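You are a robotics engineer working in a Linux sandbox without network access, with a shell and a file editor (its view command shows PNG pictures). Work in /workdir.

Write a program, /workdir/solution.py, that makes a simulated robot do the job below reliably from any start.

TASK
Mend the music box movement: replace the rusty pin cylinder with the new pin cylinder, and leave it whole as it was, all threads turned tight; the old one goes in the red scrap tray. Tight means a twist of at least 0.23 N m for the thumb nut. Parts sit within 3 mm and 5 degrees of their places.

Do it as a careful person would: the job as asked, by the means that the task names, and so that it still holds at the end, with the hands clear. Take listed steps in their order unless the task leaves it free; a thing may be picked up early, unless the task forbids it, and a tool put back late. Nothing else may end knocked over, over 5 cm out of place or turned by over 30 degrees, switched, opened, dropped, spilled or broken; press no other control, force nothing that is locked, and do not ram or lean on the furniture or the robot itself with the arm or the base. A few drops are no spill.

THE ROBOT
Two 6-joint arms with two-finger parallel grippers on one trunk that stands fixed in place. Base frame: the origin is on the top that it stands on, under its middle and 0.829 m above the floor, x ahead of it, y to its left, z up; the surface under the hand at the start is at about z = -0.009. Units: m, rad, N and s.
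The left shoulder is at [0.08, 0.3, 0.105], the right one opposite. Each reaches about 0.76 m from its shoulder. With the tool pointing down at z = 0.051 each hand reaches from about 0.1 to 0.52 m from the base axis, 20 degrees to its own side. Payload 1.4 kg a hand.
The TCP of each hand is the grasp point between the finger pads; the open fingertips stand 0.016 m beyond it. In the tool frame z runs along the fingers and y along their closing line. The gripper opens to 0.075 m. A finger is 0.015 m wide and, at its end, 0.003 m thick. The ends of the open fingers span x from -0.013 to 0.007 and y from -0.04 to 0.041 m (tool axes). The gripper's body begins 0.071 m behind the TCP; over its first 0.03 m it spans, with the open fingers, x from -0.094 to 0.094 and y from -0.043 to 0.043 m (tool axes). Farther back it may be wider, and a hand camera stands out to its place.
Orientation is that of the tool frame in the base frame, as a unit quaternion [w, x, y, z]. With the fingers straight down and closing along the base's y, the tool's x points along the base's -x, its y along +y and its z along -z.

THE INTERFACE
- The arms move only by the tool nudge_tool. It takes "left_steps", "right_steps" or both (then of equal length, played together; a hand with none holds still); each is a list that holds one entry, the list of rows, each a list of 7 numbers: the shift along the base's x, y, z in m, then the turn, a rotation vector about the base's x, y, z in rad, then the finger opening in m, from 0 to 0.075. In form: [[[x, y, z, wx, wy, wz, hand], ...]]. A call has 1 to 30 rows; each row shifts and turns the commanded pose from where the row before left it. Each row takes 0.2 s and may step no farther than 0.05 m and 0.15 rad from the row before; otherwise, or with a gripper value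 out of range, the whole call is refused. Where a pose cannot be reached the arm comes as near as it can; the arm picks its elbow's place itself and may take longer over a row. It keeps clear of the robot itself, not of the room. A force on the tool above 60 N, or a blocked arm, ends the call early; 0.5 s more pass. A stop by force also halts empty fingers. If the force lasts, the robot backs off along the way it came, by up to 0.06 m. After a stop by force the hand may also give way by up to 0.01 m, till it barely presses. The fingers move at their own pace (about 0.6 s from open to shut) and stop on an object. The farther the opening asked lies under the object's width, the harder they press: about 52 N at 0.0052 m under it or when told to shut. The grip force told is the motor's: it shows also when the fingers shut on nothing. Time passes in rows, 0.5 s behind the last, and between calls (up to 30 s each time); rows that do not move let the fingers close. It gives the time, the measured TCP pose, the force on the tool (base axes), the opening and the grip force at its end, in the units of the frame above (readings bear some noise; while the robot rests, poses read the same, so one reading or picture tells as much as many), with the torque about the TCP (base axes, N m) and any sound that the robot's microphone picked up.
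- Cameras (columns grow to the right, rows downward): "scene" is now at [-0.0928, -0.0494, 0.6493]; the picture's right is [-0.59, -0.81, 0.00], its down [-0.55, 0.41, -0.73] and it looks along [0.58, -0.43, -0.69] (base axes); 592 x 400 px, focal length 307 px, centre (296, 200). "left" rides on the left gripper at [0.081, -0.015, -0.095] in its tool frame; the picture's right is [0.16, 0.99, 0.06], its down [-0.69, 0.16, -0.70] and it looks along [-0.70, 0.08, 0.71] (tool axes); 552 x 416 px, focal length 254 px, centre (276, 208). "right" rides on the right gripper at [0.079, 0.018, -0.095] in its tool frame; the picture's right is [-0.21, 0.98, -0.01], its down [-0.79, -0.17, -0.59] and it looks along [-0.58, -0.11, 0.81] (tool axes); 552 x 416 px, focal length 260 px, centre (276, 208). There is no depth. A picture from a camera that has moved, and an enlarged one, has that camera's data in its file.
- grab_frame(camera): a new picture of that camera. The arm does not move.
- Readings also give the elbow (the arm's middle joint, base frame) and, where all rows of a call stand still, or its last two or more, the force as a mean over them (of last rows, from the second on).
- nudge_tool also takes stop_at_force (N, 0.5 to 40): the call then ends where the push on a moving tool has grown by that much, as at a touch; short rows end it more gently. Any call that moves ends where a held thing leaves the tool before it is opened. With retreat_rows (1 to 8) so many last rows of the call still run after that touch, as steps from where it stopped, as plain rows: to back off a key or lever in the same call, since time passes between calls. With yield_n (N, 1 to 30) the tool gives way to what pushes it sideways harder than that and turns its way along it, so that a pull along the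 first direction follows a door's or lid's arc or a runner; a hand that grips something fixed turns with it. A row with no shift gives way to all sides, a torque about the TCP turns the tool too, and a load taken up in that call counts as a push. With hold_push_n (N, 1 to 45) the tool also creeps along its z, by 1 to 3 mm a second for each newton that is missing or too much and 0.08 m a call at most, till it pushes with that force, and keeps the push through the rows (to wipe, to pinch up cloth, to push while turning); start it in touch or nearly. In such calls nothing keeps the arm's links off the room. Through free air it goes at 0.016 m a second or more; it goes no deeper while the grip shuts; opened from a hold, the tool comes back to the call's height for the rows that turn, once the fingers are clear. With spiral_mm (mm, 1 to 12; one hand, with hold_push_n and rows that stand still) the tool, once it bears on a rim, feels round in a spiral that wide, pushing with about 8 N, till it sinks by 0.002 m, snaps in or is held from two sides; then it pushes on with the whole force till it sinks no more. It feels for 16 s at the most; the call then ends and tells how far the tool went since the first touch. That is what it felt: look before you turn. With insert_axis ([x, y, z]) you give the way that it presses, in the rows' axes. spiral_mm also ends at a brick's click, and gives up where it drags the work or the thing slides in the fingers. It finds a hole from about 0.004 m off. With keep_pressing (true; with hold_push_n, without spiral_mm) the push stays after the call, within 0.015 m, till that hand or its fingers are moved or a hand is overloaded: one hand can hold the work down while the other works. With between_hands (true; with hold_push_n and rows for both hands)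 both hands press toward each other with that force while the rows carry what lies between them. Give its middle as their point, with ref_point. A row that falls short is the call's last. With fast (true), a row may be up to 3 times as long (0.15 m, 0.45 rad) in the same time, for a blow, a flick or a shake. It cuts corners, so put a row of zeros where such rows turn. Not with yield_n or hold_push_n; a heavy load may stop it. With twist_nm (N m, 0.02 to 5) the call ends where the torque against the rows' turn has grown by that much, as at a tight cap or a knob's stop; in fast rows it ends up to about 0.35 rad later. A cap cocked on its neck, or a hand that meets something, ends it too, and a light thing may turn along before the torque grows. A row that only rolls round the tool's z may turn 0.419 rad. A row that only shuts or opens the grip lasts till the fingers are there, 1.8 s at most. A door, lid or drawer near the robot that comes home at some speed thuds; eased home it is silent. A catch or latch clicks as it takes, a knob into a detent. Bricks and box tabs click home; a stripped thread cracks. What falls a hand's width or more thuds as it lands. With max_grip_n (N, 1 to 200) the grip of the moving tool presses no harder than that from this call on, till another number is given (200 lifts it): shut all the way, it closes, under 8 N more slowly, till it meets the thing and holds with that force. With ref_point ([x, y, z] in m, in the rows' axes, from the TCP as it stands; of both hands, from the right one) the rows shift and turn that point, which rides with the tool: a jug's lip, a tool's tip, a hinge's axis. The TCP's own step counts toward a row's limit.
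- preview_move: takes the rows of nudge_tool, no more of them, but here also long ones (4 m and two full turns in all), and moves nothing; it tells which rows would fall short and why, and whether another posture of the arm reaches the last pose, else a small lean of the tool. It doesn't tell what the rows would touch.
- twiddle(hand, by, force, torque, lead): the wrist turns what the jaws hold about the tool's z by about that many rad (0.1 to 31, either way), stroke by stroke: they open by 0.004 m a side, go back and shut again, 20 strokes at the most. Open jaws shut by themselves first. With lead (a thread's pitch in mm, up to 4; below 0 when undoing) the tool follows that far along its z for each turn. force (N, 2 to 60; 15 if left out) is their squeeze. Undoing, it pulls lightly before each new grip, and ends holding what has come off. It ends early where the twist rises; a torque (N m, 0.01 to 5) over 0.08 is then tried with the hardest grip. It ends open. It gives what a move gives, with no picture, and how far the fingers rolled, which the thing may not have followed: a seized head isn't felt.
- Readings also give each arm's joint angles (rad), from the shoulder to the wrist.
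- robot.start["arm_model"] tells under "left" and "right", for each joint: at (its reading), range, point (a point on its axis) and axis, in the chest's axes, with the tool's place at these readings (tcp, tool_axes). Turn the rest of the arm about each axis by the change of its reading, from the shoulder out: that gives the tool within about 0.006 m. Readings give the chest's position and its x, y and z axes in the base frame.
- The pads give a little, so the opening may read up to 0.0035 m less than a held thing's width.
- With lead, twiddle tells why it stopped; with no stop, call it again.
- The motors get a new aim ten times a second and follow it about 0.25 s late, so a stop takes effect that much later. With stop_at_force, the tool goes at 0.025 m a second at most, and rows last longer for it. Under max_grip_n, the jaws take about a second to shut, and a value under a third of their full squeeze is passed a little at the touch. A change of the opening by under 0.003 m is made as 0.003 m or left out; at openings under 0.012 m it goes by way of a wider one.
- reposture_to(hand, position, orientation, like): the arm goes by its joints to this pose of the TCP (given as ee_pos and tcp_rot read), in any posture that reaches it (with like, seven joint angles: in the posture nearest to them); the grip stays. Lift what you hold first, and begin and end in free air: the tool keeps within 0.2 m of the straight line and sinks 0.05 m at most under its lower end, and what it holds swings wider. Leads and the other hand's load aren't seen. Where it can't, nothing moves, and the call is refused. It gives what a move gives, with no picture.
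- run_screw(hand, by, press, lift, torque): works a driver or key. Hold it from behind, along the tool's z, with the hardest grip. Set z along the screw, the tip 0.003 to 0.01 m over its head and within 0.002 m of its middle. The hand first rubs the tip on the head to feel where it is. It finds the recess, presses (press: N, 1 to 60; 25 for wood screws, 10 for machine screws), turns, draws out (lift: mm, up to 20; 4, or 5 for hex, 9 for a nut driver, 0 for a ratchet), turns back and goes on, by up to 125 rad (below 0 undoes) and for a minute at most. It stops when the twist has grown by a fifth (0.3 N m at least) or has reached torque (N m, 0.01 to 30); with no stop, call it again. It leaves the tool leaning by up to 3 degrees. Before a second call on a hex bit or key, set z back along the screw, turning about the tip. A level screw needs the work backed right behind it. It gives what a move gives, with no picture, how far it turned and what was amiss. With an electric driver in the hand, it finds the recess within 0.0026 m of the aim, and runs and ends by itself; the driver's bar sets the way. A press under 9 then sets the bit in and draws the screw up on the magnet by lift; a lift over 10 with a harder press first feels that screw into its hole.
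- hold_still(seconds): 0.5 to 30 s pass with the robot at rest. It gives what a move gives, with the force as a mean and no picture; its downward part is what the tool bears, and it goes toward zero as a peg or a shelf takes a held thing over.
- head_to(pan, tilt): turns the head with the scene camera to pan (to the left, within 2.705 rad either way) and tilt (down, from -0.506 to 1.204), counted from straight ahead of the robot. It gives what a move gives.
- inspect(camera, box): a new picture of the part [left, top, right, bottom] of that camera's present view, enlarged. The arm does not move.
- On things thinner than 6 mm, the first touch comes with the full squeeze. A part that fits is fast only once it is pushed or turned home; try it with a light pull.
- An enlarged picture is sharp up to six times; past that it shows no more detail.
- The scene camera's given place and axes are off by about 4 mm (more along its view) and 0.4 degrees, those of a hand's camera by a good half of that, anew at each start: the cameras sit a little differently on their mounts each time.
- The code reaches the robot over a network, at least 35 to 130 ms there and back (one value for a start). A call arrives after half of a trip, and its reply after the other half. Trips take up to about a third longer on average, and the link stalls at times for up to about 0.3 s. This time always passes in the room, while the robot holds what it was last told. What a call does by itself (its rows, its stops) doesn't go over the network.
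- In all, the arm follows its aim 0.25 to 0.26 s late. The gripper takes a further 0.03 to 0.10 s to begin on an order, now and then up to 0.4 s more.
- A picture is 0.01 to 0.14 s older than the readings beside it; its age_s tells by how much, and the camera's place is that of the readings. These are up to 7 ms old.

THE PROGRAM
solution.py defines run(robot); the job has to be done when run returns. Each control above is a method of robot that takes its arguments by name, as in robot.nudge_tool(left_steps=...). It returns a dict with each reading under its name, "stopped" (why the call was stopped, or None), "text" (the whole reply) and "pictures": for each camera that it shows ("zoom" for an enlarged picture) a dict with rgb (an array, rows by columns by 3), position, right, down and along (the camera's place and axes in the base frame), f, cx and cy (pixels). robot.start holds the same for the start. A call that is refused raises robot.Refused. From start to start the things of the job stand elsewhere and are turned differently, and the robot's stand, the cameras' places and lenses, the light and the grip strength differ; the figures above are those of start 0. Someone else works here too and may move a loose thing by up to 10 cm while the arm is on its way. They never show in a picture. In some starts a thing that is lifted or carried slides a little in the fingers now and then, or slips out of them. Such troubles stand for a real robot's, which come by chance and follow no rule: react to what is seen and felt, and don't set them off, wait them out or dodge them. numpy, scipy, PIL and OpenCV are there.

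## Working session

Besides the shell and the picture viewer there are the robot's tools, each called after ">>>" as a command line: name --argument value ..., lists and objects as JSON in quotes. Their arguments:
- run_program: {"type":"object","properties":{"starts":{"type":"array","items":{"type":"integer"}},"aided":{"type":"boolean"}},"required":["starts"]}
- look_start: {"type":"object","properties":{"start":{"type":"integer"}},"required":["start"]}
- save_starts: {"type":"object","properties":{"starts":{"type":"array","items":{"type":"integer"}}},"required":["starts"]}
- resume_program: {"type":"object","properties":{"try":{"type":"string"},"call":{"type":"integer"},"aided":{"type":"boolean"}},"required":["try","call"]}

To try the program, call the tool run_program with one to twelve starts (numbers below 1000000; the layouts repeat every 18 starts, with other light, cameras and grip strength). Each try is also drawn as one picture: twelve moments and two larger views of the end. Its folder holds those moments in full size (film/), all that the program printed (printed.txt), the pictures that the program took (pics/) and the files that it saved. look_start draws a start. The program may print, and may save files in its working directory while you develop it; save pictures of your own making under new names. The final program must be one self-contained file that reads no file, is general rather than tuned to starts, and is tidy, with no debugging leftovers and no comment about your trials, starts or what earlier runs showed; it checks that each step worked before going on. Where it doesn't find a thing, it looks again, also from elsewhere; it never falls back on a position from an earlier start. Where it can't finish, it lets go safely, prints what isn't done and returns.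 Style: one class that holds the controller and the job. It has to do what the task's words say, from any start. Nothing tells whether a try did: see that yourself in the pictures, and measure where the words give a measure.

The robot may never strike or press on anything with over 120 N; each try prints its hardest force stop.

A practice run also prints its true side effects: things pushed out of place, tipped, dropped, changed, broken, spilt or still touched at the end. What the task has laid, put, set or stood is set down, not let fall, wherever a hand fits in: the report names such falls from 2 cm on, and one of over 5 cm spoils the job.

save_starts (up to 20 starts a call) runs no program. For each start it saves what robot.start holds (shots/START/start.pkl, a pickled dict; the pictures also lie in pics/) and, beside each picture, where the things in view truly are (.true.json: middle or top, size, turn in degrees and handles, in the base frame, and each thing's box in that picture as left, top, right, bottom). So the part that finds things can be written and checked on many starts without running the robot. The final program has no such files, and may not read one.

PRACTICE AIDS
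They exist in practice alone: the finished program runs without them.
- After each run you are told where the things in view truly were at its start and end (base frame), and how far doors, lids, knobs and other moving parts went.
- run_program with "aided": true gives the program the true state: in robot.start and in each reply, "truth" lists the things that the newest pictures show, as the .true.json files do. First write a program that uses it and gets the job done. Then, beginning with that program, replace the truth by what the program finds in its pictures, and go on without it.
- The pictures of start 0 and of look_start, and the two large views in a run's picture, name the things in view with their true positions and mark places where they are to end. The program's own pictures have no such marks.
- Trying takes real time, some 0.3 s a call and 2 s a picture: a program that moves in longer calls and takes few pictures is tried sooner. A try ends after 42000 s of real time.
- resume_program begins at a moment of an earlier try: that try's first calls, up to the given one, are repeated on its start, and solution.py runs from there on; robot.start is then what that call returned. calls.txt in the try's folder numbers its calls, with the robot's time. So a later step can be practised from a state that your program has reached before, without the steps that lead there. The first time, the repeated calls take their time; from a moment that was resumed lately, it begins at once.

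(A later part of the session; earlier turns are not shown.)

View /workdir/pics/m0.png

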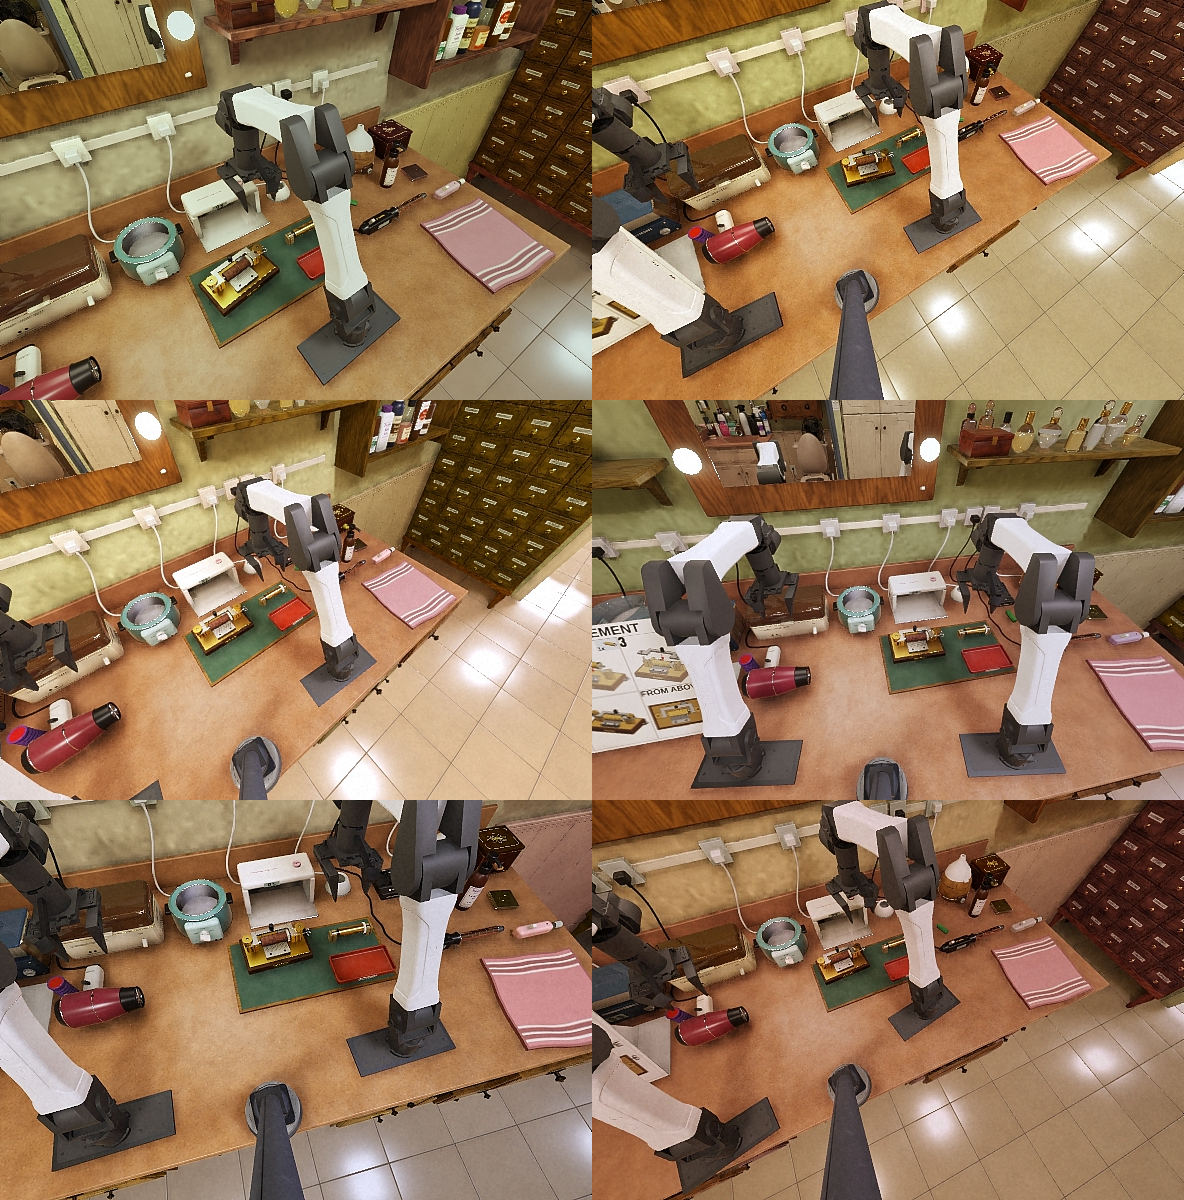

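View /workdir/pics/m1.png

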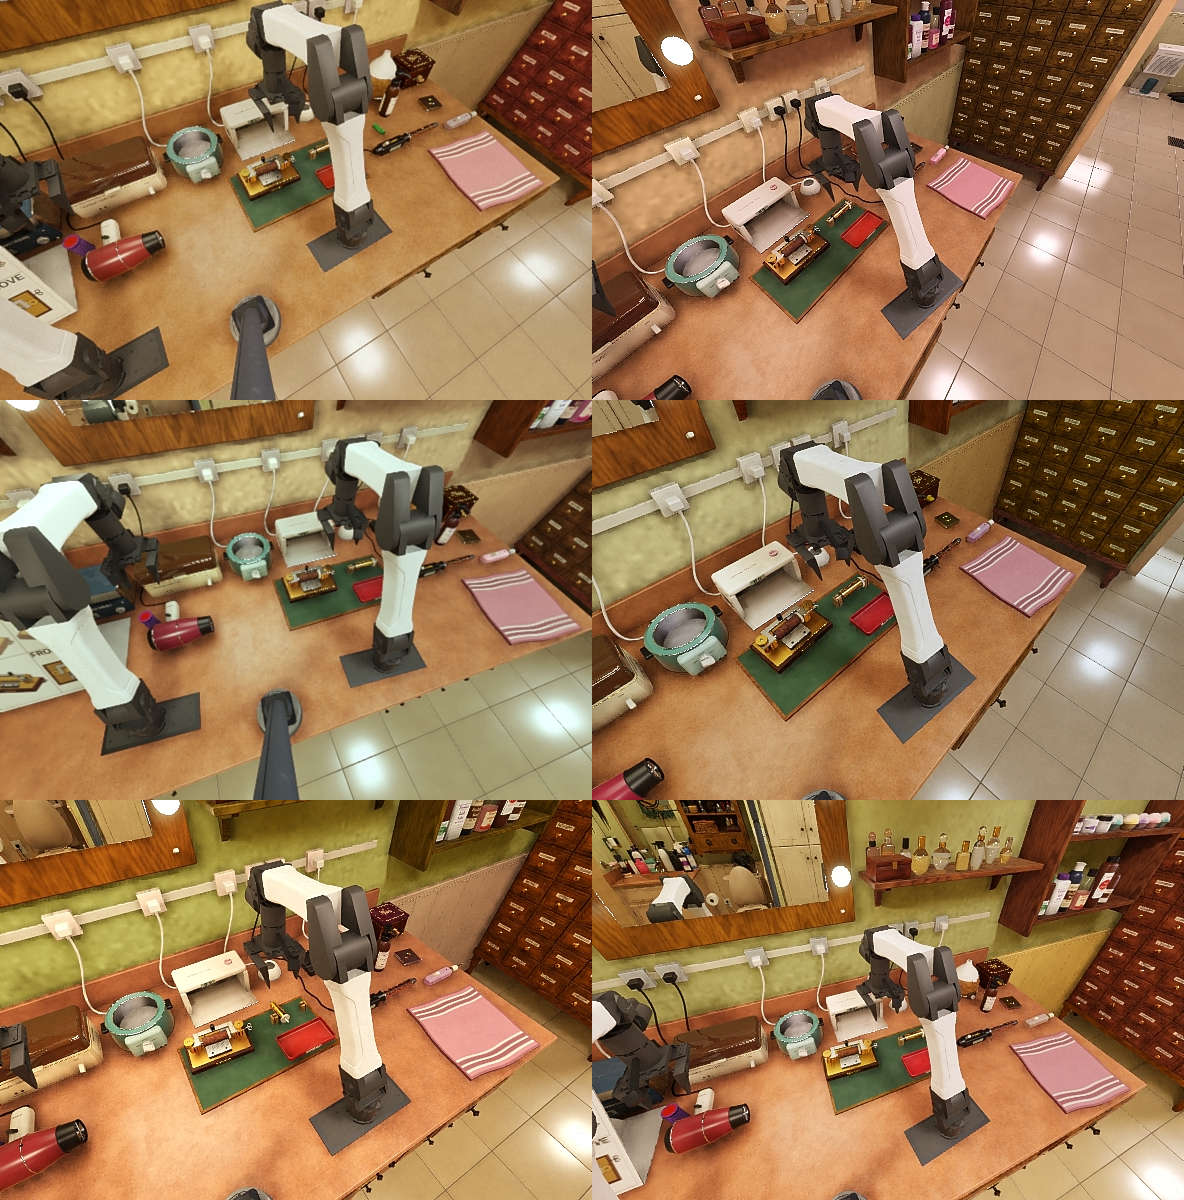

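View /workdir/pics/m2.png

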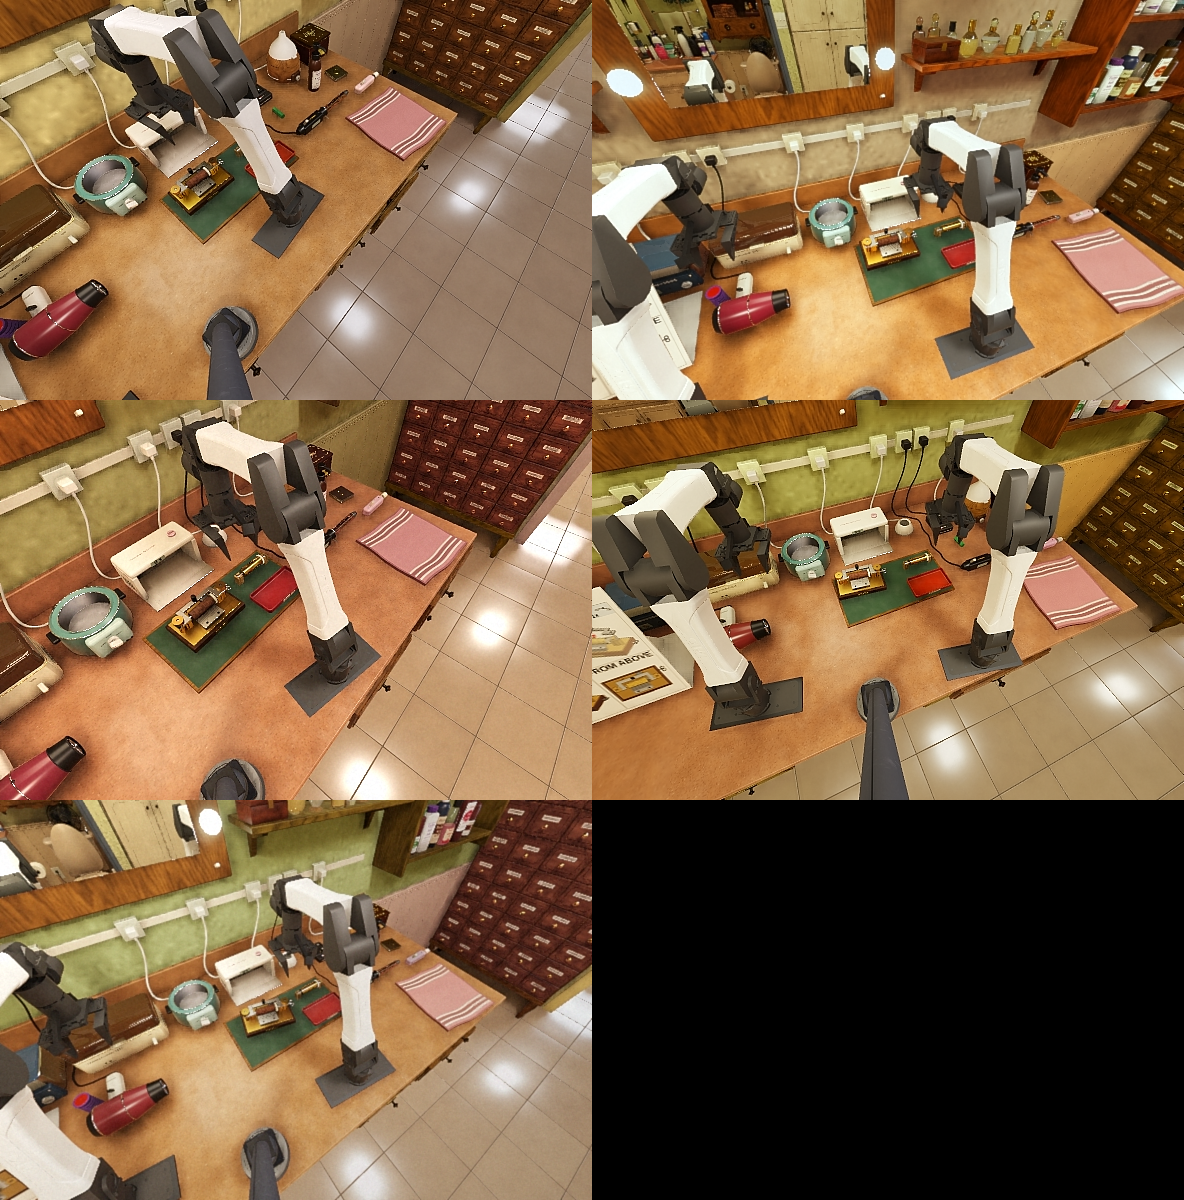

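```bash
cd /workdir; cat > solution.py <<'E'
import numpy as np, pickle
from scipy.spatial.transform import Rotation as Rot
from PIL import Image
def R_of(q): return Rot.from_quat([q[1],q[2],q[3],q[0]])
def proj(p,X):
    d=np.array(X)-p['position']; z=d@p['along']
    return np.array([p['cx']+p['f']*(d@p['right'])/z,p['cy']+p['f']*(d@p['down'])/z])
def run(robot):
    s=robot.start
    T={t['name']:t for t in s['truth']}
    c=np.array(T['rusty pin cylinder']['centre'])
    r=robot.head_to(pan=1.1,tilt=0.75)
    print(r['text'])
    r=robot.grab_frame(camera='scene')
    for t in r['truth']: print(t)
    r=robot.inspect(camera='scene',box=[150,100,450,300])
    r=robot.head_to(pan=-0.25,tilt=0.95)
    r=robot.grab_frame(camera='scene')
    p=r['pictures']['scene']
    u=proj(p,c)
    r=robot.inspect(camera='scene',box=[int(u[0]-50),int(u[1]-34),int(u[0]+50),int(u[1]+34)])
    print({k:(v if k!='rgb' else v.shape) for k,v in r['pictures']['zoom'].items()})
    u=proj(p,T['new pin cylinder']['centre'])
    r=robot.inspect(camera='scene',box=[int(u[0]-50),int(u[1]-34),int(u[0]+50),int(u[1]+34)])
    cur=np.array(s['right_ee_pos'])
    for tgt in [c+[0,0,0.09],c+[-0.05,0,0.07],c+[0,-0.06,0.06],c+[0,0.06,0.06],np.array(T['new pin cylinder']['centre'])+[0,0,0.08]]:
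        d=tgt-cur; n=int(np.ceil(np.linalg.norm(d)/0.025))
        r=robot.nudge_tool(right_steps=[[list(d/n)+[0,0,0,0.075]]*n+[[0,0,0,0,0,0,0.075]]*2]); cur=tgt
        print(tgt, r['text'], list(r['pictures']))
        r=robot.grab_frame(camera='right')
        p=r['pictures']['right']
        u=proj(p,tgt*[1,1,0]+[0,0,c[2]])
        robot.inspect(camera='right',box=[max(0,int(u[0]-138)),max(0,int(u[1]-104)),max(0,int(u[0]-138))+276,max(0,int(u[1]-104))+208])
E
```

```text
(no output)
```

>>> run_program --starts '[4]' --aided true

```text
start 4: the program ran to its end; ended at 16 s after 22 calls; force stops 0; side effects: none; picture: runs/003_start4/film.png
truly, at the start (base frame, m): new pin cylinder middle [0.395, -0.307, 0.025], turned -82.0 degrees; bearing keeper middle [0.369, -0.109, 0.059], turned -82.0 degrees; thumb nut middle [0.351, -0.048, 0.061], turned 93.0 degrees; thumb nut middle [0.369, -0.172, 0.059], turned -82.0 degrees; rusty pin cylinder middle [0.36, -0.11, 0.045], turned -82.0 degrees; red scrap tray top [0.301, -0.317, 0.006], turned -82.0 degrees; roller heater lid middle [0.471, 0.294, 0.096], turned to -0.0 degrees (shut 0.0, open 95.0); roller heater middle [0.472, 0.294, 0.03], turned -82.0 degrees; roller heater switch middle [0.413, 0.21, 0.023], turned to -0.0 degrees (shut 0.0, open 50.0); red scrap tray middle [0.301, -0.317, 0.01], turned -82.0 degrees; hot roller middle [0.294, 0.375, 0.025], turned 98.0 degrees; repair board middle [0.331, -0.196, 0.012], turned -82.0 degrees; hair dryer middle [0.282, 0.282, 0.03], turned -82.0 degrees; hair dryer cord middle [0.498, 0.446, 0.05]; curling wand cord middle [0.582, -0.358, 0.044]; cleaner start button middle [0.354, 0.474, 0.02], slid to -0.0 (shut 0.0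, open 0.003)
truly, at the end (base frame, m): new pin cylinder middle [0.395, -0.307, 0.025], turned -82.0 degrees; bearing keeper middle [0.369, -0.109, 0.059], turned -82.0 degrees; thumb nut middle [0.351, -0.048, 0.061], turned 93.0 degrees; thumb nut middle [0.369, -0.172, 0.059], turned -82.0 degrees; rusty pin cylinder middle [0.36, -0.11, 0.045], turned -82.0 degrees; red scrap tray top [0.301, -0.317, 0.006], turned -82.0 degrees; roller heater lid middle [0.471, 0.294, 0.096], turned to -0.0 degrees (shut 0.0, open 95.0); roller heater middle [0.472, 0.294, 0.03], turned -82.0 degrees; red scrap tray middle [0.301, -0.317, 0.01], turned -82.0 degrees; roller heater switch middle [0.413, 0.21, 0.023], turned to -0.0 degrees (shut 0.0, open 50.0); repair board middle [0.331, -0.196, 0.012], turned -82.0 degrees; hot roller middle [0.294, 0.375, 0.025], turned 98.0 degrees; hair dryer middle [0.282, 0.282, 0.03], turned -82.0 degrees; curling wand switch middle [0.332, -0.479, 0.039], turned to -0.0 degrees (shut 0.0, open 50.0); hair dryer cord middle [0.498, 0.446, 0.05]; rechargeable cell middle [0.471, -0.462, 0.003], turned -79.0 degrees
truly, parts that move: roller heater lid turns from 0 (shut) to 95 (open) degrees: -0 at the start, -0 to -0 on the way, -0 at the end; roller heater switch turns from 0 (shut) to 50 (open) degrees: -0 at the start, -0 to -0 on the way, -0 at the end; cleaner start button slides from 0 (shut) to 3 (open) mm: -0 at the start, -0 to -0 on the way, -0 at the end; hair dryer switch turns from 0 (shut) to 50 (open) degrees: -0 at the start, -0 to -0 on the way, -0 at the end; nail lamp button slides from 0 (shut) to 3 (open) mm: -0 at the start, -0 to -0 on the way, -0 at the end; wax heat dial turns from 0 (shut) to 140 (open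) degrees: 0 at the start, 0 to 0 on the way, 0 at the end; curling wand switch turns from 0 (shut) to 50 (open) degrees: -0 at the start, -0 to -0 on the way, -0 at the end
0.0]
left_opening: 0.075
left_grip_force: 0.2
left_joint angles: [0.01, 0.435, 0.0, 1.285, 1.429, 1.564, 0.009]
left_elbow: [0.1909, 0.299, 0.3449]
right_ee_pos: [0.3541, -0.1694, 0.1057]
right_tcp_rot: [-0.011, 0.001, 1.0, 0.003]
right_ft_force: [-4.0, -1.3, -1.5]
right_mean force: [-4.14, -1.41, -1.51]
right_moment: [-0.01, 0.03, -0.04]
right_opening: 0.075
right_grip_force: 0.1
right_joint angles: [0.361, 0.367, 0.0, 1.47, 1.323, 1.555, 0.363]
right_elbow: [0.1671, -0.259, 0.3512]
right joints allow a turn about the tool's z of: [1.745, -2.443]
chest position: [-0.0, -0.0001, 0.1051]
chest axes: [[1.0, 0.0, 0.0], [0.0, 1.0, 0.0], [0.0, 0.0, 1.0]]
head pan, tilt: [-0.25, 0.948] []
[ 0.36  -0.05   0.105] time: 12.6
left_ee_pos: [0.3964, 0.2953, 0.128]
left_tcp_rot: [-0.004, 0.001, 1.0, -0.004]
left_ft_force: [-0.1, 0.4, -0.2]
left_mean force: [-0.08, 0.01, -0.31]
left_moment: [0.0, 0.0, -0.01]
left_opening: 0.075
left_grip_force: 0.2
left_joint angles: [0.01, 0.435, 0.0, 1.285, 1.429, 1.564, 0.009]
left_elbow: [0.1909, 0.299, 0.3449]
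right_ee_pos: [0.3589, -0.0511, 0.1072]
right_tcp_rot: [-0.006, -0.001, 1.0, 0.008]
right_ft_force: [-4.8, -3.1, -0.9]
right_mean force: [-4.86, -3.84, -2.36]
right_moment: [0.04, -0.02, 0.05]
right_opening: 0.075
right_grip_force: 0.1
right_joint angles: [0.62, 0.618, 0.0, 1.087, 1.436, 1.552, 0.618]
right_elbow: [0.2011, -0.1989, 0.32]
right joints allow a turn about the tool's z of: [1.396, -2.793]
chest position: [-0.0, -0.0001, 0.1051]
chest axes: [[1.0, 0.0, 0.0], [0.0, 1.0, 0.0], [0.0, 0.0, 1.0]]
head pan, tilt: [-0.25, 0.948] []
[ 0.395 -0.307  0.105] time: 15.9
left_ee_pos: [0.3964, 0.2952, 0.1279]
left_tcp_rot: [-0.004, 0.001, 1.0, -0.004]
left_ft_force: [-0.3, -0.2, -0.6]
left_mean force: [-0.44, 0.07, -0.21]
left_moment: [-0.02, 0.0, 0.04]
left_opening: 0.075
left_grip_force: 0.1
left_joint angles: [0.01, 0.435, 0.0, 1.285, 1.429, 1.564, 0.009]
left_elbow: [0.1909, 0.299, 0.3449]
right_ee_pos: [0.3933, -0.3052, 0.1047]
right_tcp_rot: [-0.008, 0.001, 1.0, 0.004]
right_ft_force: [-3.4, 0.0, -0.9]
right_mean force: [-4.56, 0.39, -2.24]
right_moment: [0.02, -0.06, -0.01]
right_opening: 0.075
right_grip_force: 0.0
right_joint angles: [-0.017, 0.424, 0.0, 1.391, 1.34, 1.564, -0.016]
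right_elbow: [0.189, -0.3019, 0.3461]
right joints allow a turn about the tool's z of: [2.094, -2.094]
chest position: [-0.0, -0.0001, 0.1051]
chest axes: [[1.0, 0.0, 0.0], [0.0, 1.0, 0.0], [0.0, 0.0, 1.0]]
head pan, tilt: [-0.25, 0.948] []
```

```bash
cd /workdir; ls runs/*/ runs/*/pics; cat runs/003_start4/calls.txt | cut -c1-200; grep -v '^left\|^chest' runs/003_start4/printed.txt | cut -c1-260 | head -50
```

```text
runs/003_start4/:
calls.txt
film
film.png
pics
printed.txt
solution.py

runs/003_start4/pics:
000_left.json
000_left.png
000_right.json
000_right.png
000_scene.json
000_scene.png
002_scene.json
002_scene.png
003_zoom.json
003_zoom.png
005_scene.json
005_scene.png
006_zoom.json
006_zoom.png
007_zoom.json
007_zoom.png
009_right.json
009_right.png
010_zoom.json
010_zoom.png
012_right.json
012_right.png
013_zoom.json
013_zoom.png
016_right.json
016_right.png
017_zoom.json
017_zoom.png
019_right.json
019_right.png
020_zoom.json
020_zoom.png
023_right.json
023_right.png
024_zoom.json
024_zoom.png
1 1.8 s head_to
2 1.9 s grab_frame
3 2.0 s inspect
4 4.0 s head_to
5 4.0 s grab_frame
6 4.1 s inspect
7 4.2 s inspect
8 6.8 s nudge_tool
9 6.8 s grab_frame
10 6.9 s inspect
11 8.5 s nudge_tool
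12 8.6 s grab_frame
13 8.7 s inspect
14 10.4 s nudge_tool
15 10.5 s grab_frame
16 10.6 s inspect
17 12.6 s nudge_tool
18 12.6 s grab_frame
19 12.7 s inspect
20 15.9 s nudge_tool
21 16.0 s grab_frame
22 16.0 s inspect
time: 1.8
right_ee_pos: [0.3966, -0.2951, 0.1238]
right_tcp_rot: [-0.009, 0.0, 1.0, 0.004]
right_ft_force: [-0.3, -0.1, 1.2]
right_moment: [0.02, -0.02, 0.01]
right_opening: 0.075
right_grip_force: 0.1
right_joint angles: [0.009, 0.445, 0.0, 1.288, 1.428, 1.562, 0.009]
right_elbow: [0.1928, -0.2993, 0.3432]
head pan, tilt: [1.098, 0.749]
{'name': 'new pin cylinder', 'centre': [0.395, -0.307, 0.025], 'size': [0.1, 0.026, 0.026], 'yaw': -82.0, 'tilt': 0, 'foot_top_z': [0.012, 0.038]}
{'name': 'bearing keeper', 'centre': [0.369, -0.109, 0.059], 'size': [0.144, 0.039, 0.02], 'yaw': -82.0, 'tilt': 0, 'foot_top_z': [0.048, 0.069]}
{'name': 'thumb nut', 'centre': [0.351, -0.048, 0.061], 'size': [0.024, 0.024, 0.012], 'yaw': 93.0, 'tilt': 0, 'foot_top_z': [0.055, 0.067]}
{'name': 'thumb nut', 'centre': [0.369, -0.172, 0.059], 'size': [0.024, 0.024, 0.012], 'yaw': -82.0, 'tilt': 0, 'foot_top_z': [0.053, 0.066]}
{'name': 'rusty pin cylinder', 'centre': [0.36, -0.11, 0.045], 'size': [0.1, 0.026, 0.026], 'yaw': -82.0, 'tilt': 0, 'foot_top_z': [0.032, 0.058]}
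{'name': 'red scrap tray', 'top': [0.301, -0.317, 0.006], 'size': [0.125, 0.067], 'yaw': -82.0}
{'name': 'roller heater lid', 'centre': [0.471, 0.294, 0.096], 'handles': [[0.404, 0.284, 0.069]], 'moves': 'turns', 'axis': [-0.14, 0.99, 0.0], 'pivot': [0.532, 0.303, 0.066], 'now': -0.0, 'shut_open': [0.0, 95.0]}
{'name': 'roller heater', 'centre': [0.472, 0.294, 0.03], 'size': [0.23, 0.12, 0.07], 'yaw': -82.0, 'tilt': 0, 'foot_top_z': [-0.005, 0.065]}
{'name': 'roller heater switch', 'centre': [0.413, 0.21, 0.023], 'handles': [[0.408, 0.209, 0.021]], 'moves': 'turns', 'axis': [-0.14, 0.99, 0.0], 'pivot': [0.423, 0.211, 0.028], 'now': -0.0, 'shut_open': [0.0, 50.0]}
{'name': 'red scrap tray', 'centre': [0.301, -0.317, 0.01], 'size': [0.133, 0.076, 0.015], 'yaw': -82.0, 'tilt': 0, 'foot_top_z': [0.002, 0.017]}
{'name': 'hot roller', 'centre': [0.294, 0.375, 0.025], 'size': [0.036, 0.036, 0.06], 'yaw': 98.0, 'tilt': 0, 'foot_top_z': [-0.005, 0.055]}
{'name': 'repair board', 'centre': [0.331, -0.196, 0.012], 'size': [0.379, 0.199, 0.034], 'yaw': -82.0, 'tilt': 0, 'foot_top_z': [-0.005, 0.029]}
{'name': 'hair dryer', 'centre': [0.282, 0.282, 0.03], 'size': [0.16, 0.163, 0.076], 'yaw': -82.0, 'tilt': 3, 'foot_top_z': [-0.011, 0.072]}
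{'name': 'hair dryer cord', 'centre': [0.498, 0.446, 0.05], 'corners': [[0.372, 0.411, -0.002], [0.366, 0.324, 0.002], [0.579, 0.456, 0.221], [0.575, 0.504, 0.041]], 'top_z': 0.235}
{'name': 'curling wand cord', 'centre': [0.582, -0.358, 0.044], 'corners': [[0.332, -0.446, 0.009], [0.332, -0.446, 0.009], [0.694, -0.336, 0.221], [0.689, -0.287, 0.041]], 'top_z': 0.235}
{'name': 'cleaner start button', 'centre': [0.354, 0.474, 0.02], 'handles': [[0.351, 0.474, 0.02]], 'moves': 'slides', 'axis': [0.99, 0.14, 0.0], 'now': -0.0, 'shut_open': [0.0, 0.003]}
{'position': array([-0.0887, -0.0182,  0.6345]), 'right': array([-0.2473, -0.9689,  0.    ]), 'down': array([-0.7871,  0.2009, -0.5833]), 'along': array([ 0.5651, -0.1442, -0.8123]), 'f': 1429.9, 'cx': 343.1, 'cy': 258.8, 'age_s': 0.022, 'rgb': (400, 592, 3)}
[ 0.36  -0.11   0.135] time: 6.8
right_ee_pos: [0.3587, -0.1112, 0.135]
right_tcp_rot: [-0.007, -0.002, 1.0, 0.007]
right_ft_force: [-3.4, -2.5, -2.5]
right_mean force: [-5.21, -3.27, -3.04]
right_moment: [0.04, -0.03, 0.02]
right_opening: 0.075
right_grip_force: 0.0
right_joint angles: [0.497, 0.483, 0.0, 1.185, 1.478, 1.553, 0.494]
right_elbow: [0.1862, -0.2322, 0.339]
right joints allow a turn about the tool's z of: [1.571, -2.618]
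head pan, tilt: [-0.25, 0.948] []
[ 0.31  -0.11   0.115] time: 8.5
right_ee_pos: [0.3103, -0.1106, 0.1122]
right_tcp_rot: [-0.015, -0.001, 1.0, 0.002]
right_ft_force: [2.8, 1.1, -0.1]
right_mean force: [4.3, 1.91, 1.05]
right_moment: [-0.03, 0.01, 0.02]
right_opening: 0.075
right_grip_force: 0.1
right_joint angles: [0.564, 0.321, 0.0, 1.508, 1.335, 1.552, 0.562]
right_elbow: [0.147, -0.2449, 0.3561]
right joints allow a turn about the tool's z of: [1.396, -2.793]
```

View /workdir/runs/003_start4/film.png

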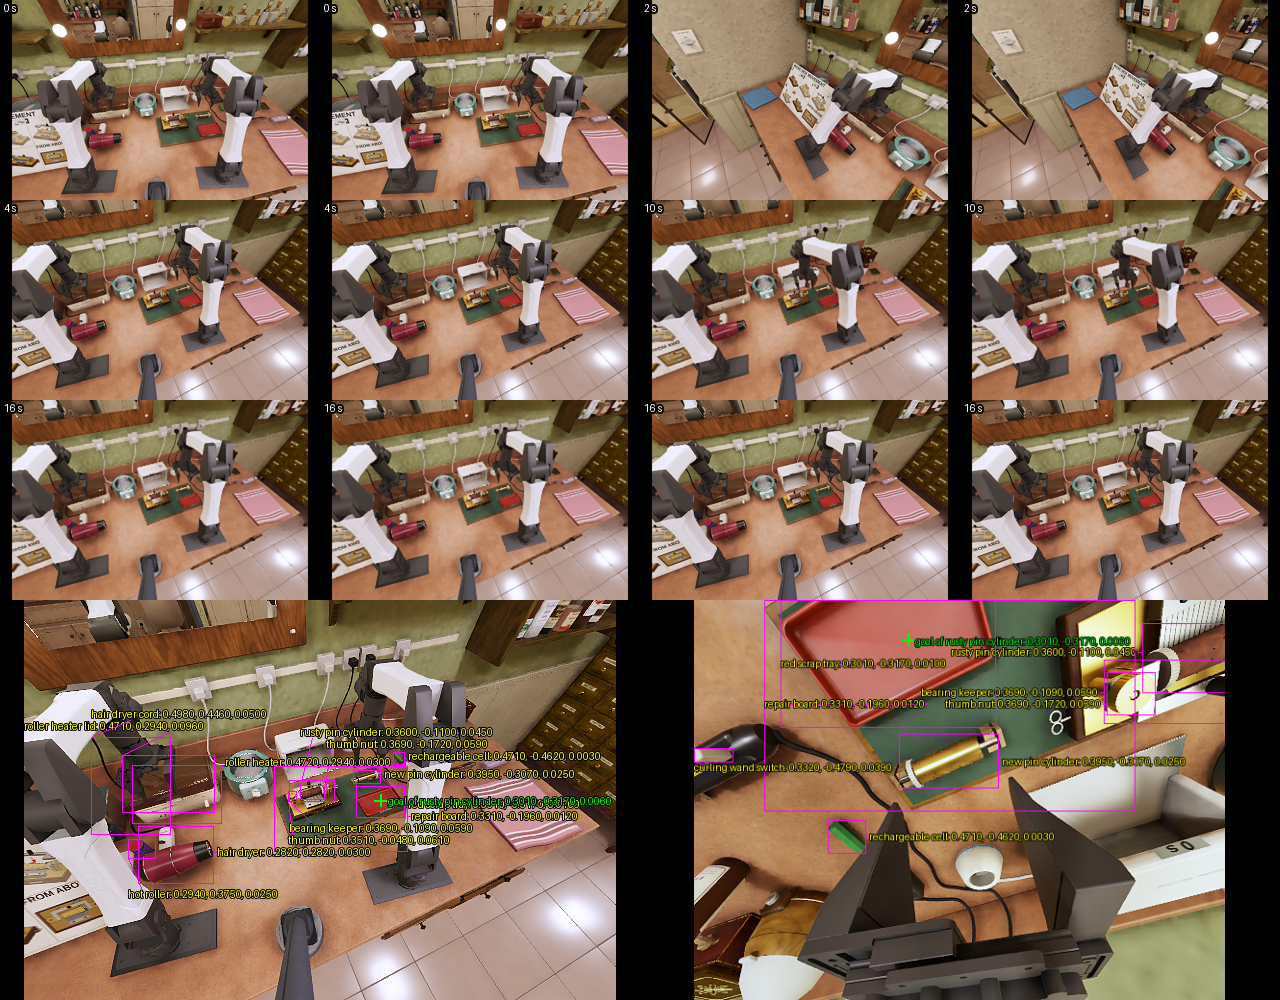

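```bash
cd /workdir; cat > tools/mont.py <<'E'
import sys
from PIL import Image, ImageDraw
out=sys.argv[1]; cols=int(sys.argv[2]); fs=sys.argv[3:]
ims=[Image.open(f).convert('RGB') for f in fs]
w=max(i.width for i in ims);h=max(i.height for i in ims)
M=Image.new('RGB',(w*cols,h*((len(ims)+cols-1)//cols)))
for k,i in enumerate(ims):
    ImageDraw.Draw(i).text((3,3),fs[k].split('/')[-1],fill=(0,255,255))
    M.paste(i,(k%cols*w,k//cols*h))
M.save(out)
E
P=runs/003_start4/pics; python3 tools/mont.py pics/a.png 2 $P/003_zoom.png $P/006_zoom.png $P/007_zoom.png $P/009_right.png $P/010_zoom.png $P/012_right.png;  python3 tools/mont.py pics/b.png 2 $P/013_zoom.png $P/017_zoom.png $P/020_zoom.png $P/024_zoom.png; cat $P/010_zoom.json
```

```text
{"position": [0.2736, -0.0979, 0.2363], "right": [0.2168, 0.9737, 0.0698], "down": [0.7691, -0.2144, 0.6022], "along": [0.6013, -0.0769, -0.7953], "f": 437.3, "cx": 290.0, "cy": 308.0, "age_s": 0.048}
```

View /workdir/pics/a.png

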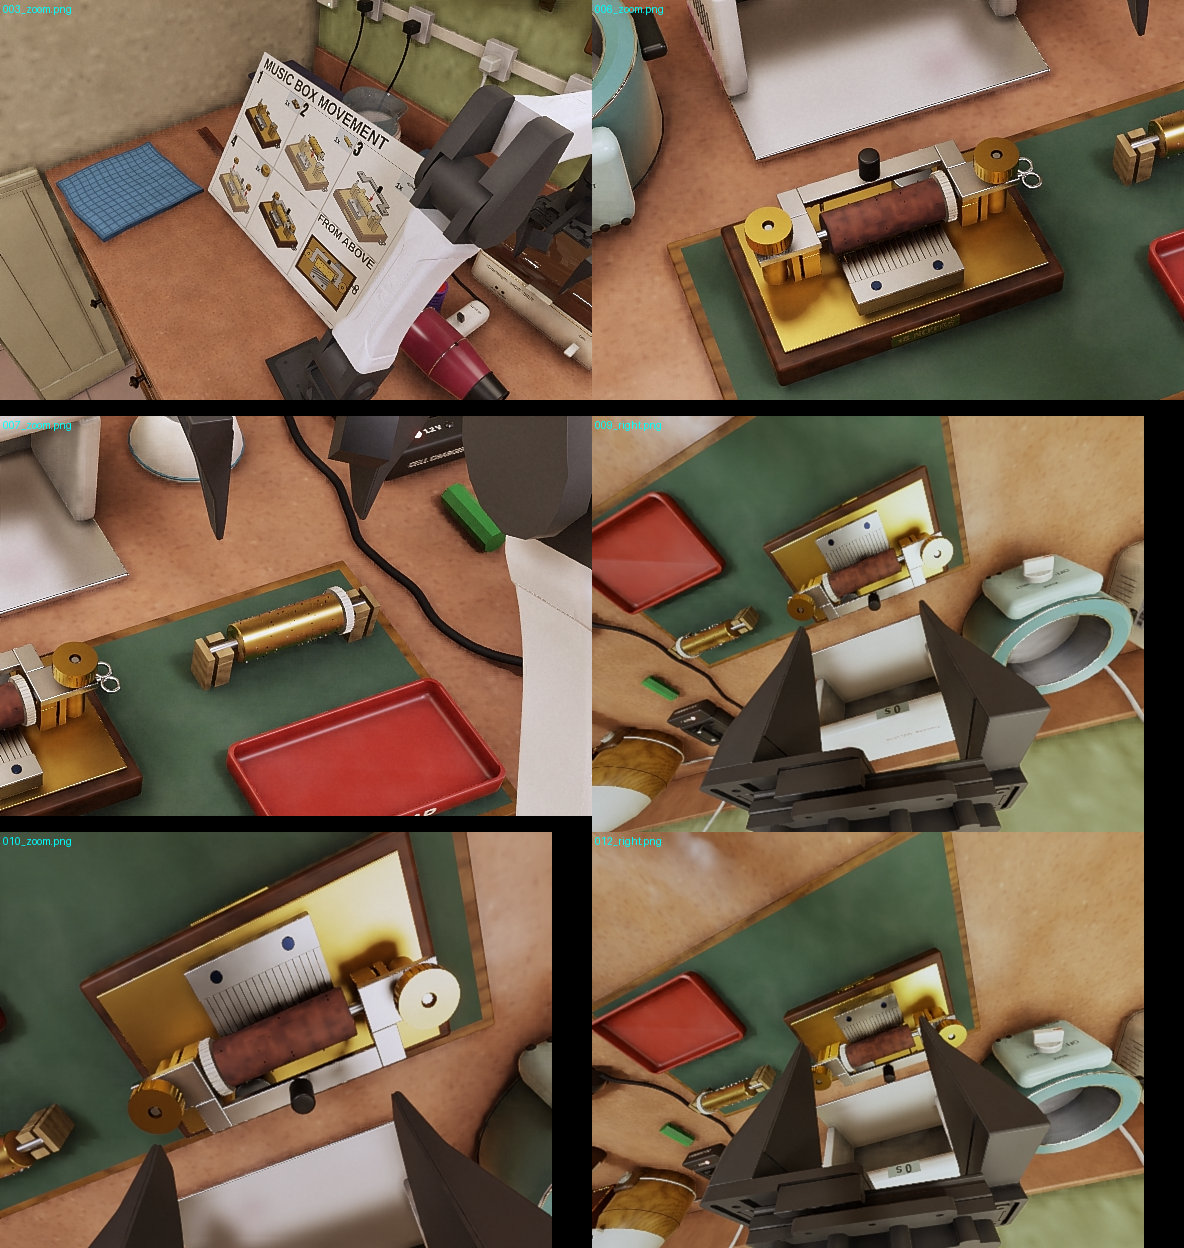

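View /workdir/pics/b.png

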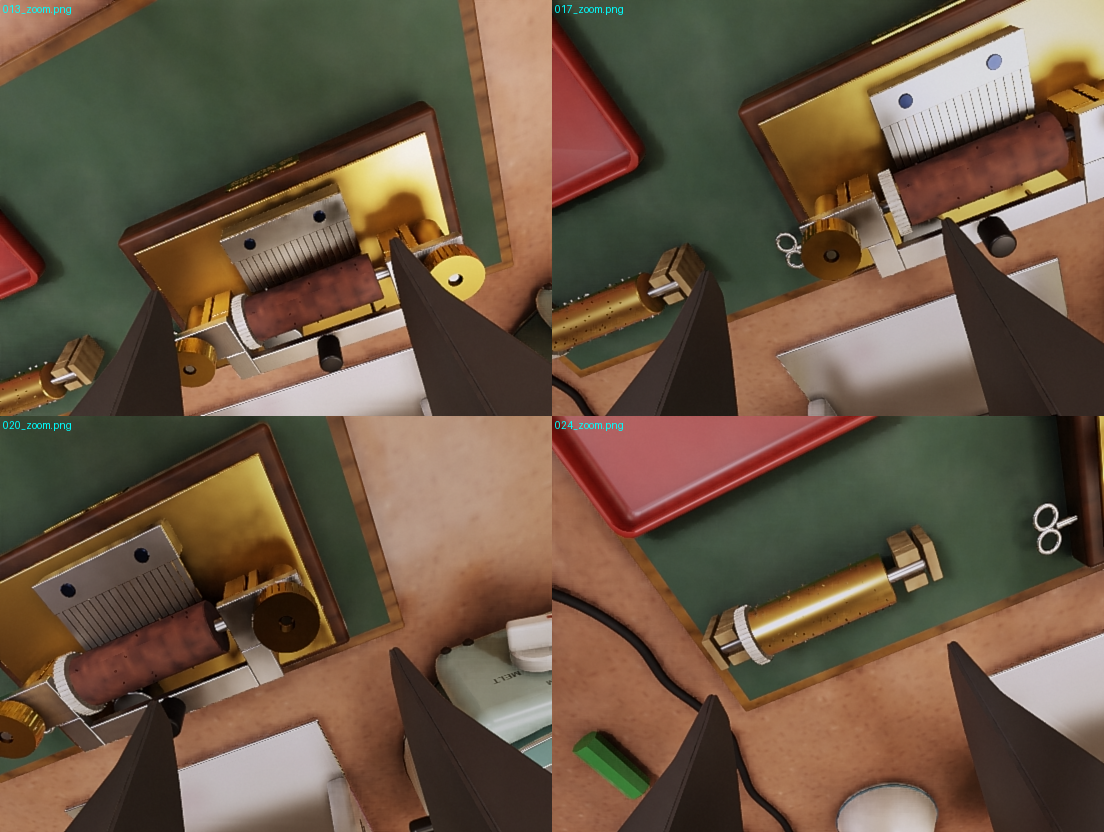

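```bash
cd /workdir; cat > devlib.py <<'E'
import numpy as np, pickle, os, time
from scipy.spatial.transform import Rotation as Rot
def R_of(q): return Rot.from_quat([q[1],q[2],q[3],q[0]]).as_matrix()
def rv(v): return Rot.from_rotvec(v).as_matrix()
def Rz(a): return rv([0,0,a])
def Ry(a): return rv([0,a,0])
def Rx(a): return rv([a,0,0])
DOWN=np.diag([-1.,1,-1])
def proj(p,X):
    d=np.array(X)-p['position']; z=d@p['along']
    return np.stack([p['cx']+p['f']*(d@p['right'])/z,p['cy']+p['f']*(d@p['down'])/z],-1)
class Dev:
    def __init__(s,robot):
        s.robot=robot; s.r=robot.start
        s.cp={h:np.array(s.r[h+'_ee_pos']) for h in('left','right')}
        s.cR={h:R_of(s.r[h+'_tcp_rot']) for h in('left','right')}
        s.op={h:0.075 for h in('left','right')}
        s.log=open('log.txt','w'); s.n=0; s.full={}
    def p(s,*a): print(*a,file=s.log,flush=True)
    def truth(s,name): return [t for t in s.r['truth'] if t['name']==name and 'centre' in t]
    def note(s,tag,h='right'):
        r=s.r
        extra=[l for l in r['text'].split('\n') if not l.startswith(('left','right','chest','head','time'))]
        s.p(tag,r['time'],r[h+'_ee_pos'],'rot',np.round(np.degrees(Rot.from_matrix(R_of(r[h+'_tcp_rot'])@DOWN.T).as_rotvec()),1),'F',r[h+'_ft_force'],'M',r[h+'_moment'],'op',r[h+'_opening'],r[h+'_grip_force'],r['stopped'],extra)
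    def move(s,p=None,R=None,op=None,h='right',step=0.025,still=1,**kw):
        p=s.cp[h] if p is None else np.array(p,float); R=s.cR[h] if R is None else R
        if op is not None: s.op[h]=op
        d=p-s.cp[h]; w=Rot.from_matrix(R@s.cR[h].T).as_rotvec()
        n=max(1,int(np.ceil(max(np.linalg.norm(d)/step,np.linalg.norm(w)/0.12))))
        rows=[list(d/n)+list(w/n)+[s.op[h]]]*n+[[0]*6+[s.op[h]]]*still
        for i in range(0,len(rows),30):
            s.r=s.robot.nudge_tool(**{h+'_steps':[rows[i:i+30]]},**kw)
        s.cp[h]=p; s.cR[h]=R
        s.note('move %s'%np.round(p,4),h)
        return s.r
    def save(s,r,cam,tag):
        p=r['pictures'][cam]; s.n+=1
        d={k:v for k,v in r.items() if k not in('pictures','text')}; d['pic']=p; d['tag']=tag
        pickle.dump(d,open('s%03d_%s.pkl'%(s.n,tag),'wb')); return p
    def grab(s,cam='right',tag=''):
        s.r=s.robot.grab_frame(camera=cam); s.full[cam]=s.save(s.r,cam,cam+tag); return s.full[cam]
    def zoom(s,cam,X,z,tag=''):
        p=s.full[cam]; H,W=p['rgb'].shape[:2]; u=proj(p,X) if len(X)==3 else X
        w,h=int(W/z),int(H/z); l=int(np.clip(u[0]-w/2,0,W-w)); t=int(np.clip(u[1]-h/2,0,H-h))
        s.r=s.robot.inspect(camera=cam,box=[l,t,l+w,t+h]); return s.save(s.r,'zoom',cam+'Z'+tag)
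E
cat > exp.py <<'E'
def run(robot):
    import os; print(os.getcwd(), os.listdir('.'))
    d=Dev(robot)
    cy=d.truth('rusty pin cylinder')[0]; c=np.array(cy['centre']); yaw=np.radians(cy['yaw']+90)
    nuts=[np.array(t['centre']) for t in d.truth('thumb nut')]
    new=np.array(d.truth('new pin cylinder')[0]['centre'])
    robot.head_to(pan=1.1,tilt=0.75); d.grab('scene')
    d.zoom('scene',(295,172),5); d.zoom('scene',(325,205),5); d.zoom('scene',(285,205),5); d.zoom('scene',(315,235),6)
    robot.head_to(pan=-0.25,tilt=0.95); d.grab('scene')
    d.zoom('scene',c,6); d.zoom('scene',new,6)
    M=Rz(yaw)
    # front, low
    d.move(c+M@[-0.08,0,0.10],M@Ry(-0.6)@DOWN); d.grab(); d.zoom('right',c,2); d.zoom('right',nuts[0]-[0,0,.01],5); d.zoom('right',nuts[1]-[0,0,.01],5)
    # above
    d.move(c+M@[0.0,0,0.06],M@Ry(0.5)@DOWN); d.grab(); d.zoom('right',c,2); d.zoom('right',nuts[0],5); d.zoom('right',nuts[1],5)
    # from the right
    d.move(c+M@[0.03,-0.06,0.07],M@Rz(1.57)@DOWN); d.grab(); d.zoom('right',c,2); d.zoom('right',nuts[1],4)
    d.move(c+M@[0.03,-0.15,0.07],M@Rz(1.57)@Ry(-0.3)@DOWN); d.grab(); d.zoom('right',nuts[1],4)
    d.move(c+M@[0.0,0,0.09],M@DOWN)
    d.move(c+M@[0.03,0.05,0.07],M@Rz(-1.57)@DOWN); d.grab(); d.zoom('right',c,2); d.zoom('right',nuts[0],4)
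E
cat devlib.py exp.py > solution.py
```

```text
(no output)
```

>>> run_program --starts '[4]' --aided true

```text
start 4: the program ran to its end; ended at 22 s after 32 calls; force stops 0; side effects: none; picture: runs/004_start4/film.png
truly, at the start (base frame, m): new pin cylinder middle [0.395, -0.307, 0.025], turned -82.0 degrees; bearing keeper middle [0.369, -0.109, 0.059], turned -82.0 degrees; thumb nut middle [0.351, -0.048, 0.061], turned 93.0 degrees; thumb nut middle [0.369, -0.172, 0.059], turned -82.0 degrees; rusty pin cylinder middle [0.36, -0.11, 0.045], turned -82.0 degrees; red scrap tray top [0.301, -0.317, 0.006], turned -82.0 degrees; roller heater lid middle [0.471, 0.294, 0.096], turned to -0.0 degrees (shut 0.0, open 95.0); roller heater middle [0.472, 0.294, 0.03], turned -82.0 degrees; roller heater switch middle [0.413, 0.21, 0.023], turned to -0.0 degrees (shut 0.0, open 50.0); red scrap tray middle [0.301, -0.317, 0.01], turned -82.0 degrees; hot roller middle [0.294, 0.375, 0.025], turned 98.0 degrees; repair board middle [0.331, -0.196, 0.012], turned -82.0 degrees; hair dryer middle [0.282, 0.282, 0.03], turned -82.0 degrees; hair dryer cord middle [0.498, 0.446, 0.05]; curling wand cord middle [0.582, -0.358, 0.044]; cleaner start button middle [0.354, 0.474, 0.02], slid to -0.0 (shut 0.0, open 0.003)
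truly, at the end (base frame, m): new pin cylinder middle [0.395, -0.307, 0.025], turned -82.0 degrees; bearing keeper middle [0.369, -0.109, 0.059], turned -82.0 degrees; thumb nut middle [0.351, -0.048, 0.061], turned 93.0 degrees; thumb nut middle [0.369, -0.172, 0.059], turned -82.0 degrees; rusty pin cylinder middle [0.36, -0.11, 0.045], turned -82.0 degrees; red scrap tray top [0.301, -0.317, 0.006], turned -82.0 degrees; roller heater lid middle [0.471, 0.294, 0.096], turned to -0.0 degrees (shut 0.0, open 95.0); music box movement middle [0.355, -0.111, 0.033], turned -82.0 degrees; roller heater middle [0.472, 0.294, 0.03], turned -82.0 degrees; roller heater switch middle [0.413, 0.21, 0.023], turned to -0.0 degrees (shut 0.0, open 50.0); hot roller middle [0.294, 0.375, 0.025], turned 98.0 degrees; wax heat dial middle [0.408, 0.058, 0.035], turned to 0.0 degrees (shut 0.0, open 140.0); repair board middle [0.331, -0.196, 0.012], turned -82.0 degrees; hair dryer middle [0.282, 0.282, 0.03], turned -82.0 degrees; hair dryer cord middle [0.498, 0.446, 0.05]; cleaner start button middle [0.354, 0.474, 0.02], slid to -0.0 (shut 0.0, open 0.003)
truly, parts that move: roller heater lid turns from 0 (shut) to 95 (open) degrees: -0 at the start, -0 to -0 on the way, -0 at the end; roller heater switch turns from 0 (shut) to 50 (open) degrees: -0 at the start, -0 to -0 on the way, -0 at the end; cleaner start button slides from 0 (shut) to 3 (open) mm: -0 at the start, -0 to -0 on the way, -0 at the end; nail lamp button slides from 0 (shut) to 3 (open) mm: -0 at the start, -0 to -0 on the way, -0 at the end; wax heat dial turns from 0 (shut) to 140 (open) degrees: 0 at the start, 0 to 0 on the way, 0 at the end; hair dryer switch turns from 0 (shut) to 50 (open) degrees: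 -0 at the start, -0 to -0 on the way, -0 at the end
/workdir/runs/004_start4 ['.link', 'solution.py', 'printed.txt', 'pics']
```

```bash
cd /workdir; cat > tools/mont.py <<'E'
import sys,pickle,glob
from PIL import Image, ImageDraw
# mont.py out cols scale files...
out=sys.argv[1]; cols=int(sys.argv[2]); sc=float(sys.argv[3]); fs=sys.argv[4:]
def ld(f):
    if f.endswith('.pkl'): return Image.fromarray(pickle.load(open(f,'rb'))['pic']['rgb'])
    return Image.open(f).convert('RGB')
ims=[ld(f) for f in fs]
ims=[i.resize((int(i.width*sc),int(i.height*sc)),Image.LANCZOS) for i in ims]
w=max(i.width for i in ims);h=max(i.height for i in ims)
M=Image.new('RGB',(w*cols,h*((len(ims)+cols-1)//cols)))
for k,i in enumerate(ims):
    ImageDraw.Draw(i).text((3,3),fs[k].replace('runs/','')[-45:],fill=(0,255,255))
    M.paste(i,(k%cols*w,k//cols*h))
M.save(out)
E
R=runs/004_start4; cat $R/log.txt; python3 tools/mont.py pics/a.png 2 1 $R/s00[2-5]*.pkl;  python3 tools/mont.py pics/b.png 3 1 $R/s01*Z*.pkl $R/s02*Z*.pkl
```

```text
move [ 0.2808 -0.1211  0.145 ] 7.1 [0.2804, -0.1218, 0.1458] rot [  2.4 -33.9   7.9] F [2.2, 3.9, 2.7] M [-0.01, 0.07, 0.0] op 0.075 0.1 None []
move [ 0.36  -0.11   0.105] 9.6 [0.3331, -0.1149, 0.1169] rot [-0.6  8.5  8. ] F [-4.9, -2.4, -2.0] M [-0.04, -0.09, -0.03] op 0.075 0.1 None []
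move [ 0.3981 -0.1652  0.115 ] 13.5 [0.3738, -0.1681, 0.1248] rot [ 16.1 -14.1  96.6] F [3.2, 0.8, 2.3] M [-0.04, -0.01, -0.05] op 0.075 0.0 None []
move [ 0.4106 -0.2544  0.115 ] 15.3 [0.382, -0.2585, 0.1255] rot [ 30.9 -26.7  94.2] F [-4.4, 1.3, -2.2] M [-0.04, -0.01, -0.02] op 0.075 0.1 None []
move [ 0.36  -0.11   0.135] 19.0 [0.3335, -0.1149, 0.1448] rot [  2.  -19.6   8.3] F [-2.9, -4.2, -2.6] M [0.09, -0.01, 0.08] op 0.075 0.1 None []
move [ 0.3827 -0.0563  0.115 ] 22.0 [0.3523, -0.0735, 0.1294] rot [-10.6 -17.8 -65. ] F [-1.8, -2.1, -1.4] M [0.0, 0.0, 0.0] op 0.075 0.1 None []
```

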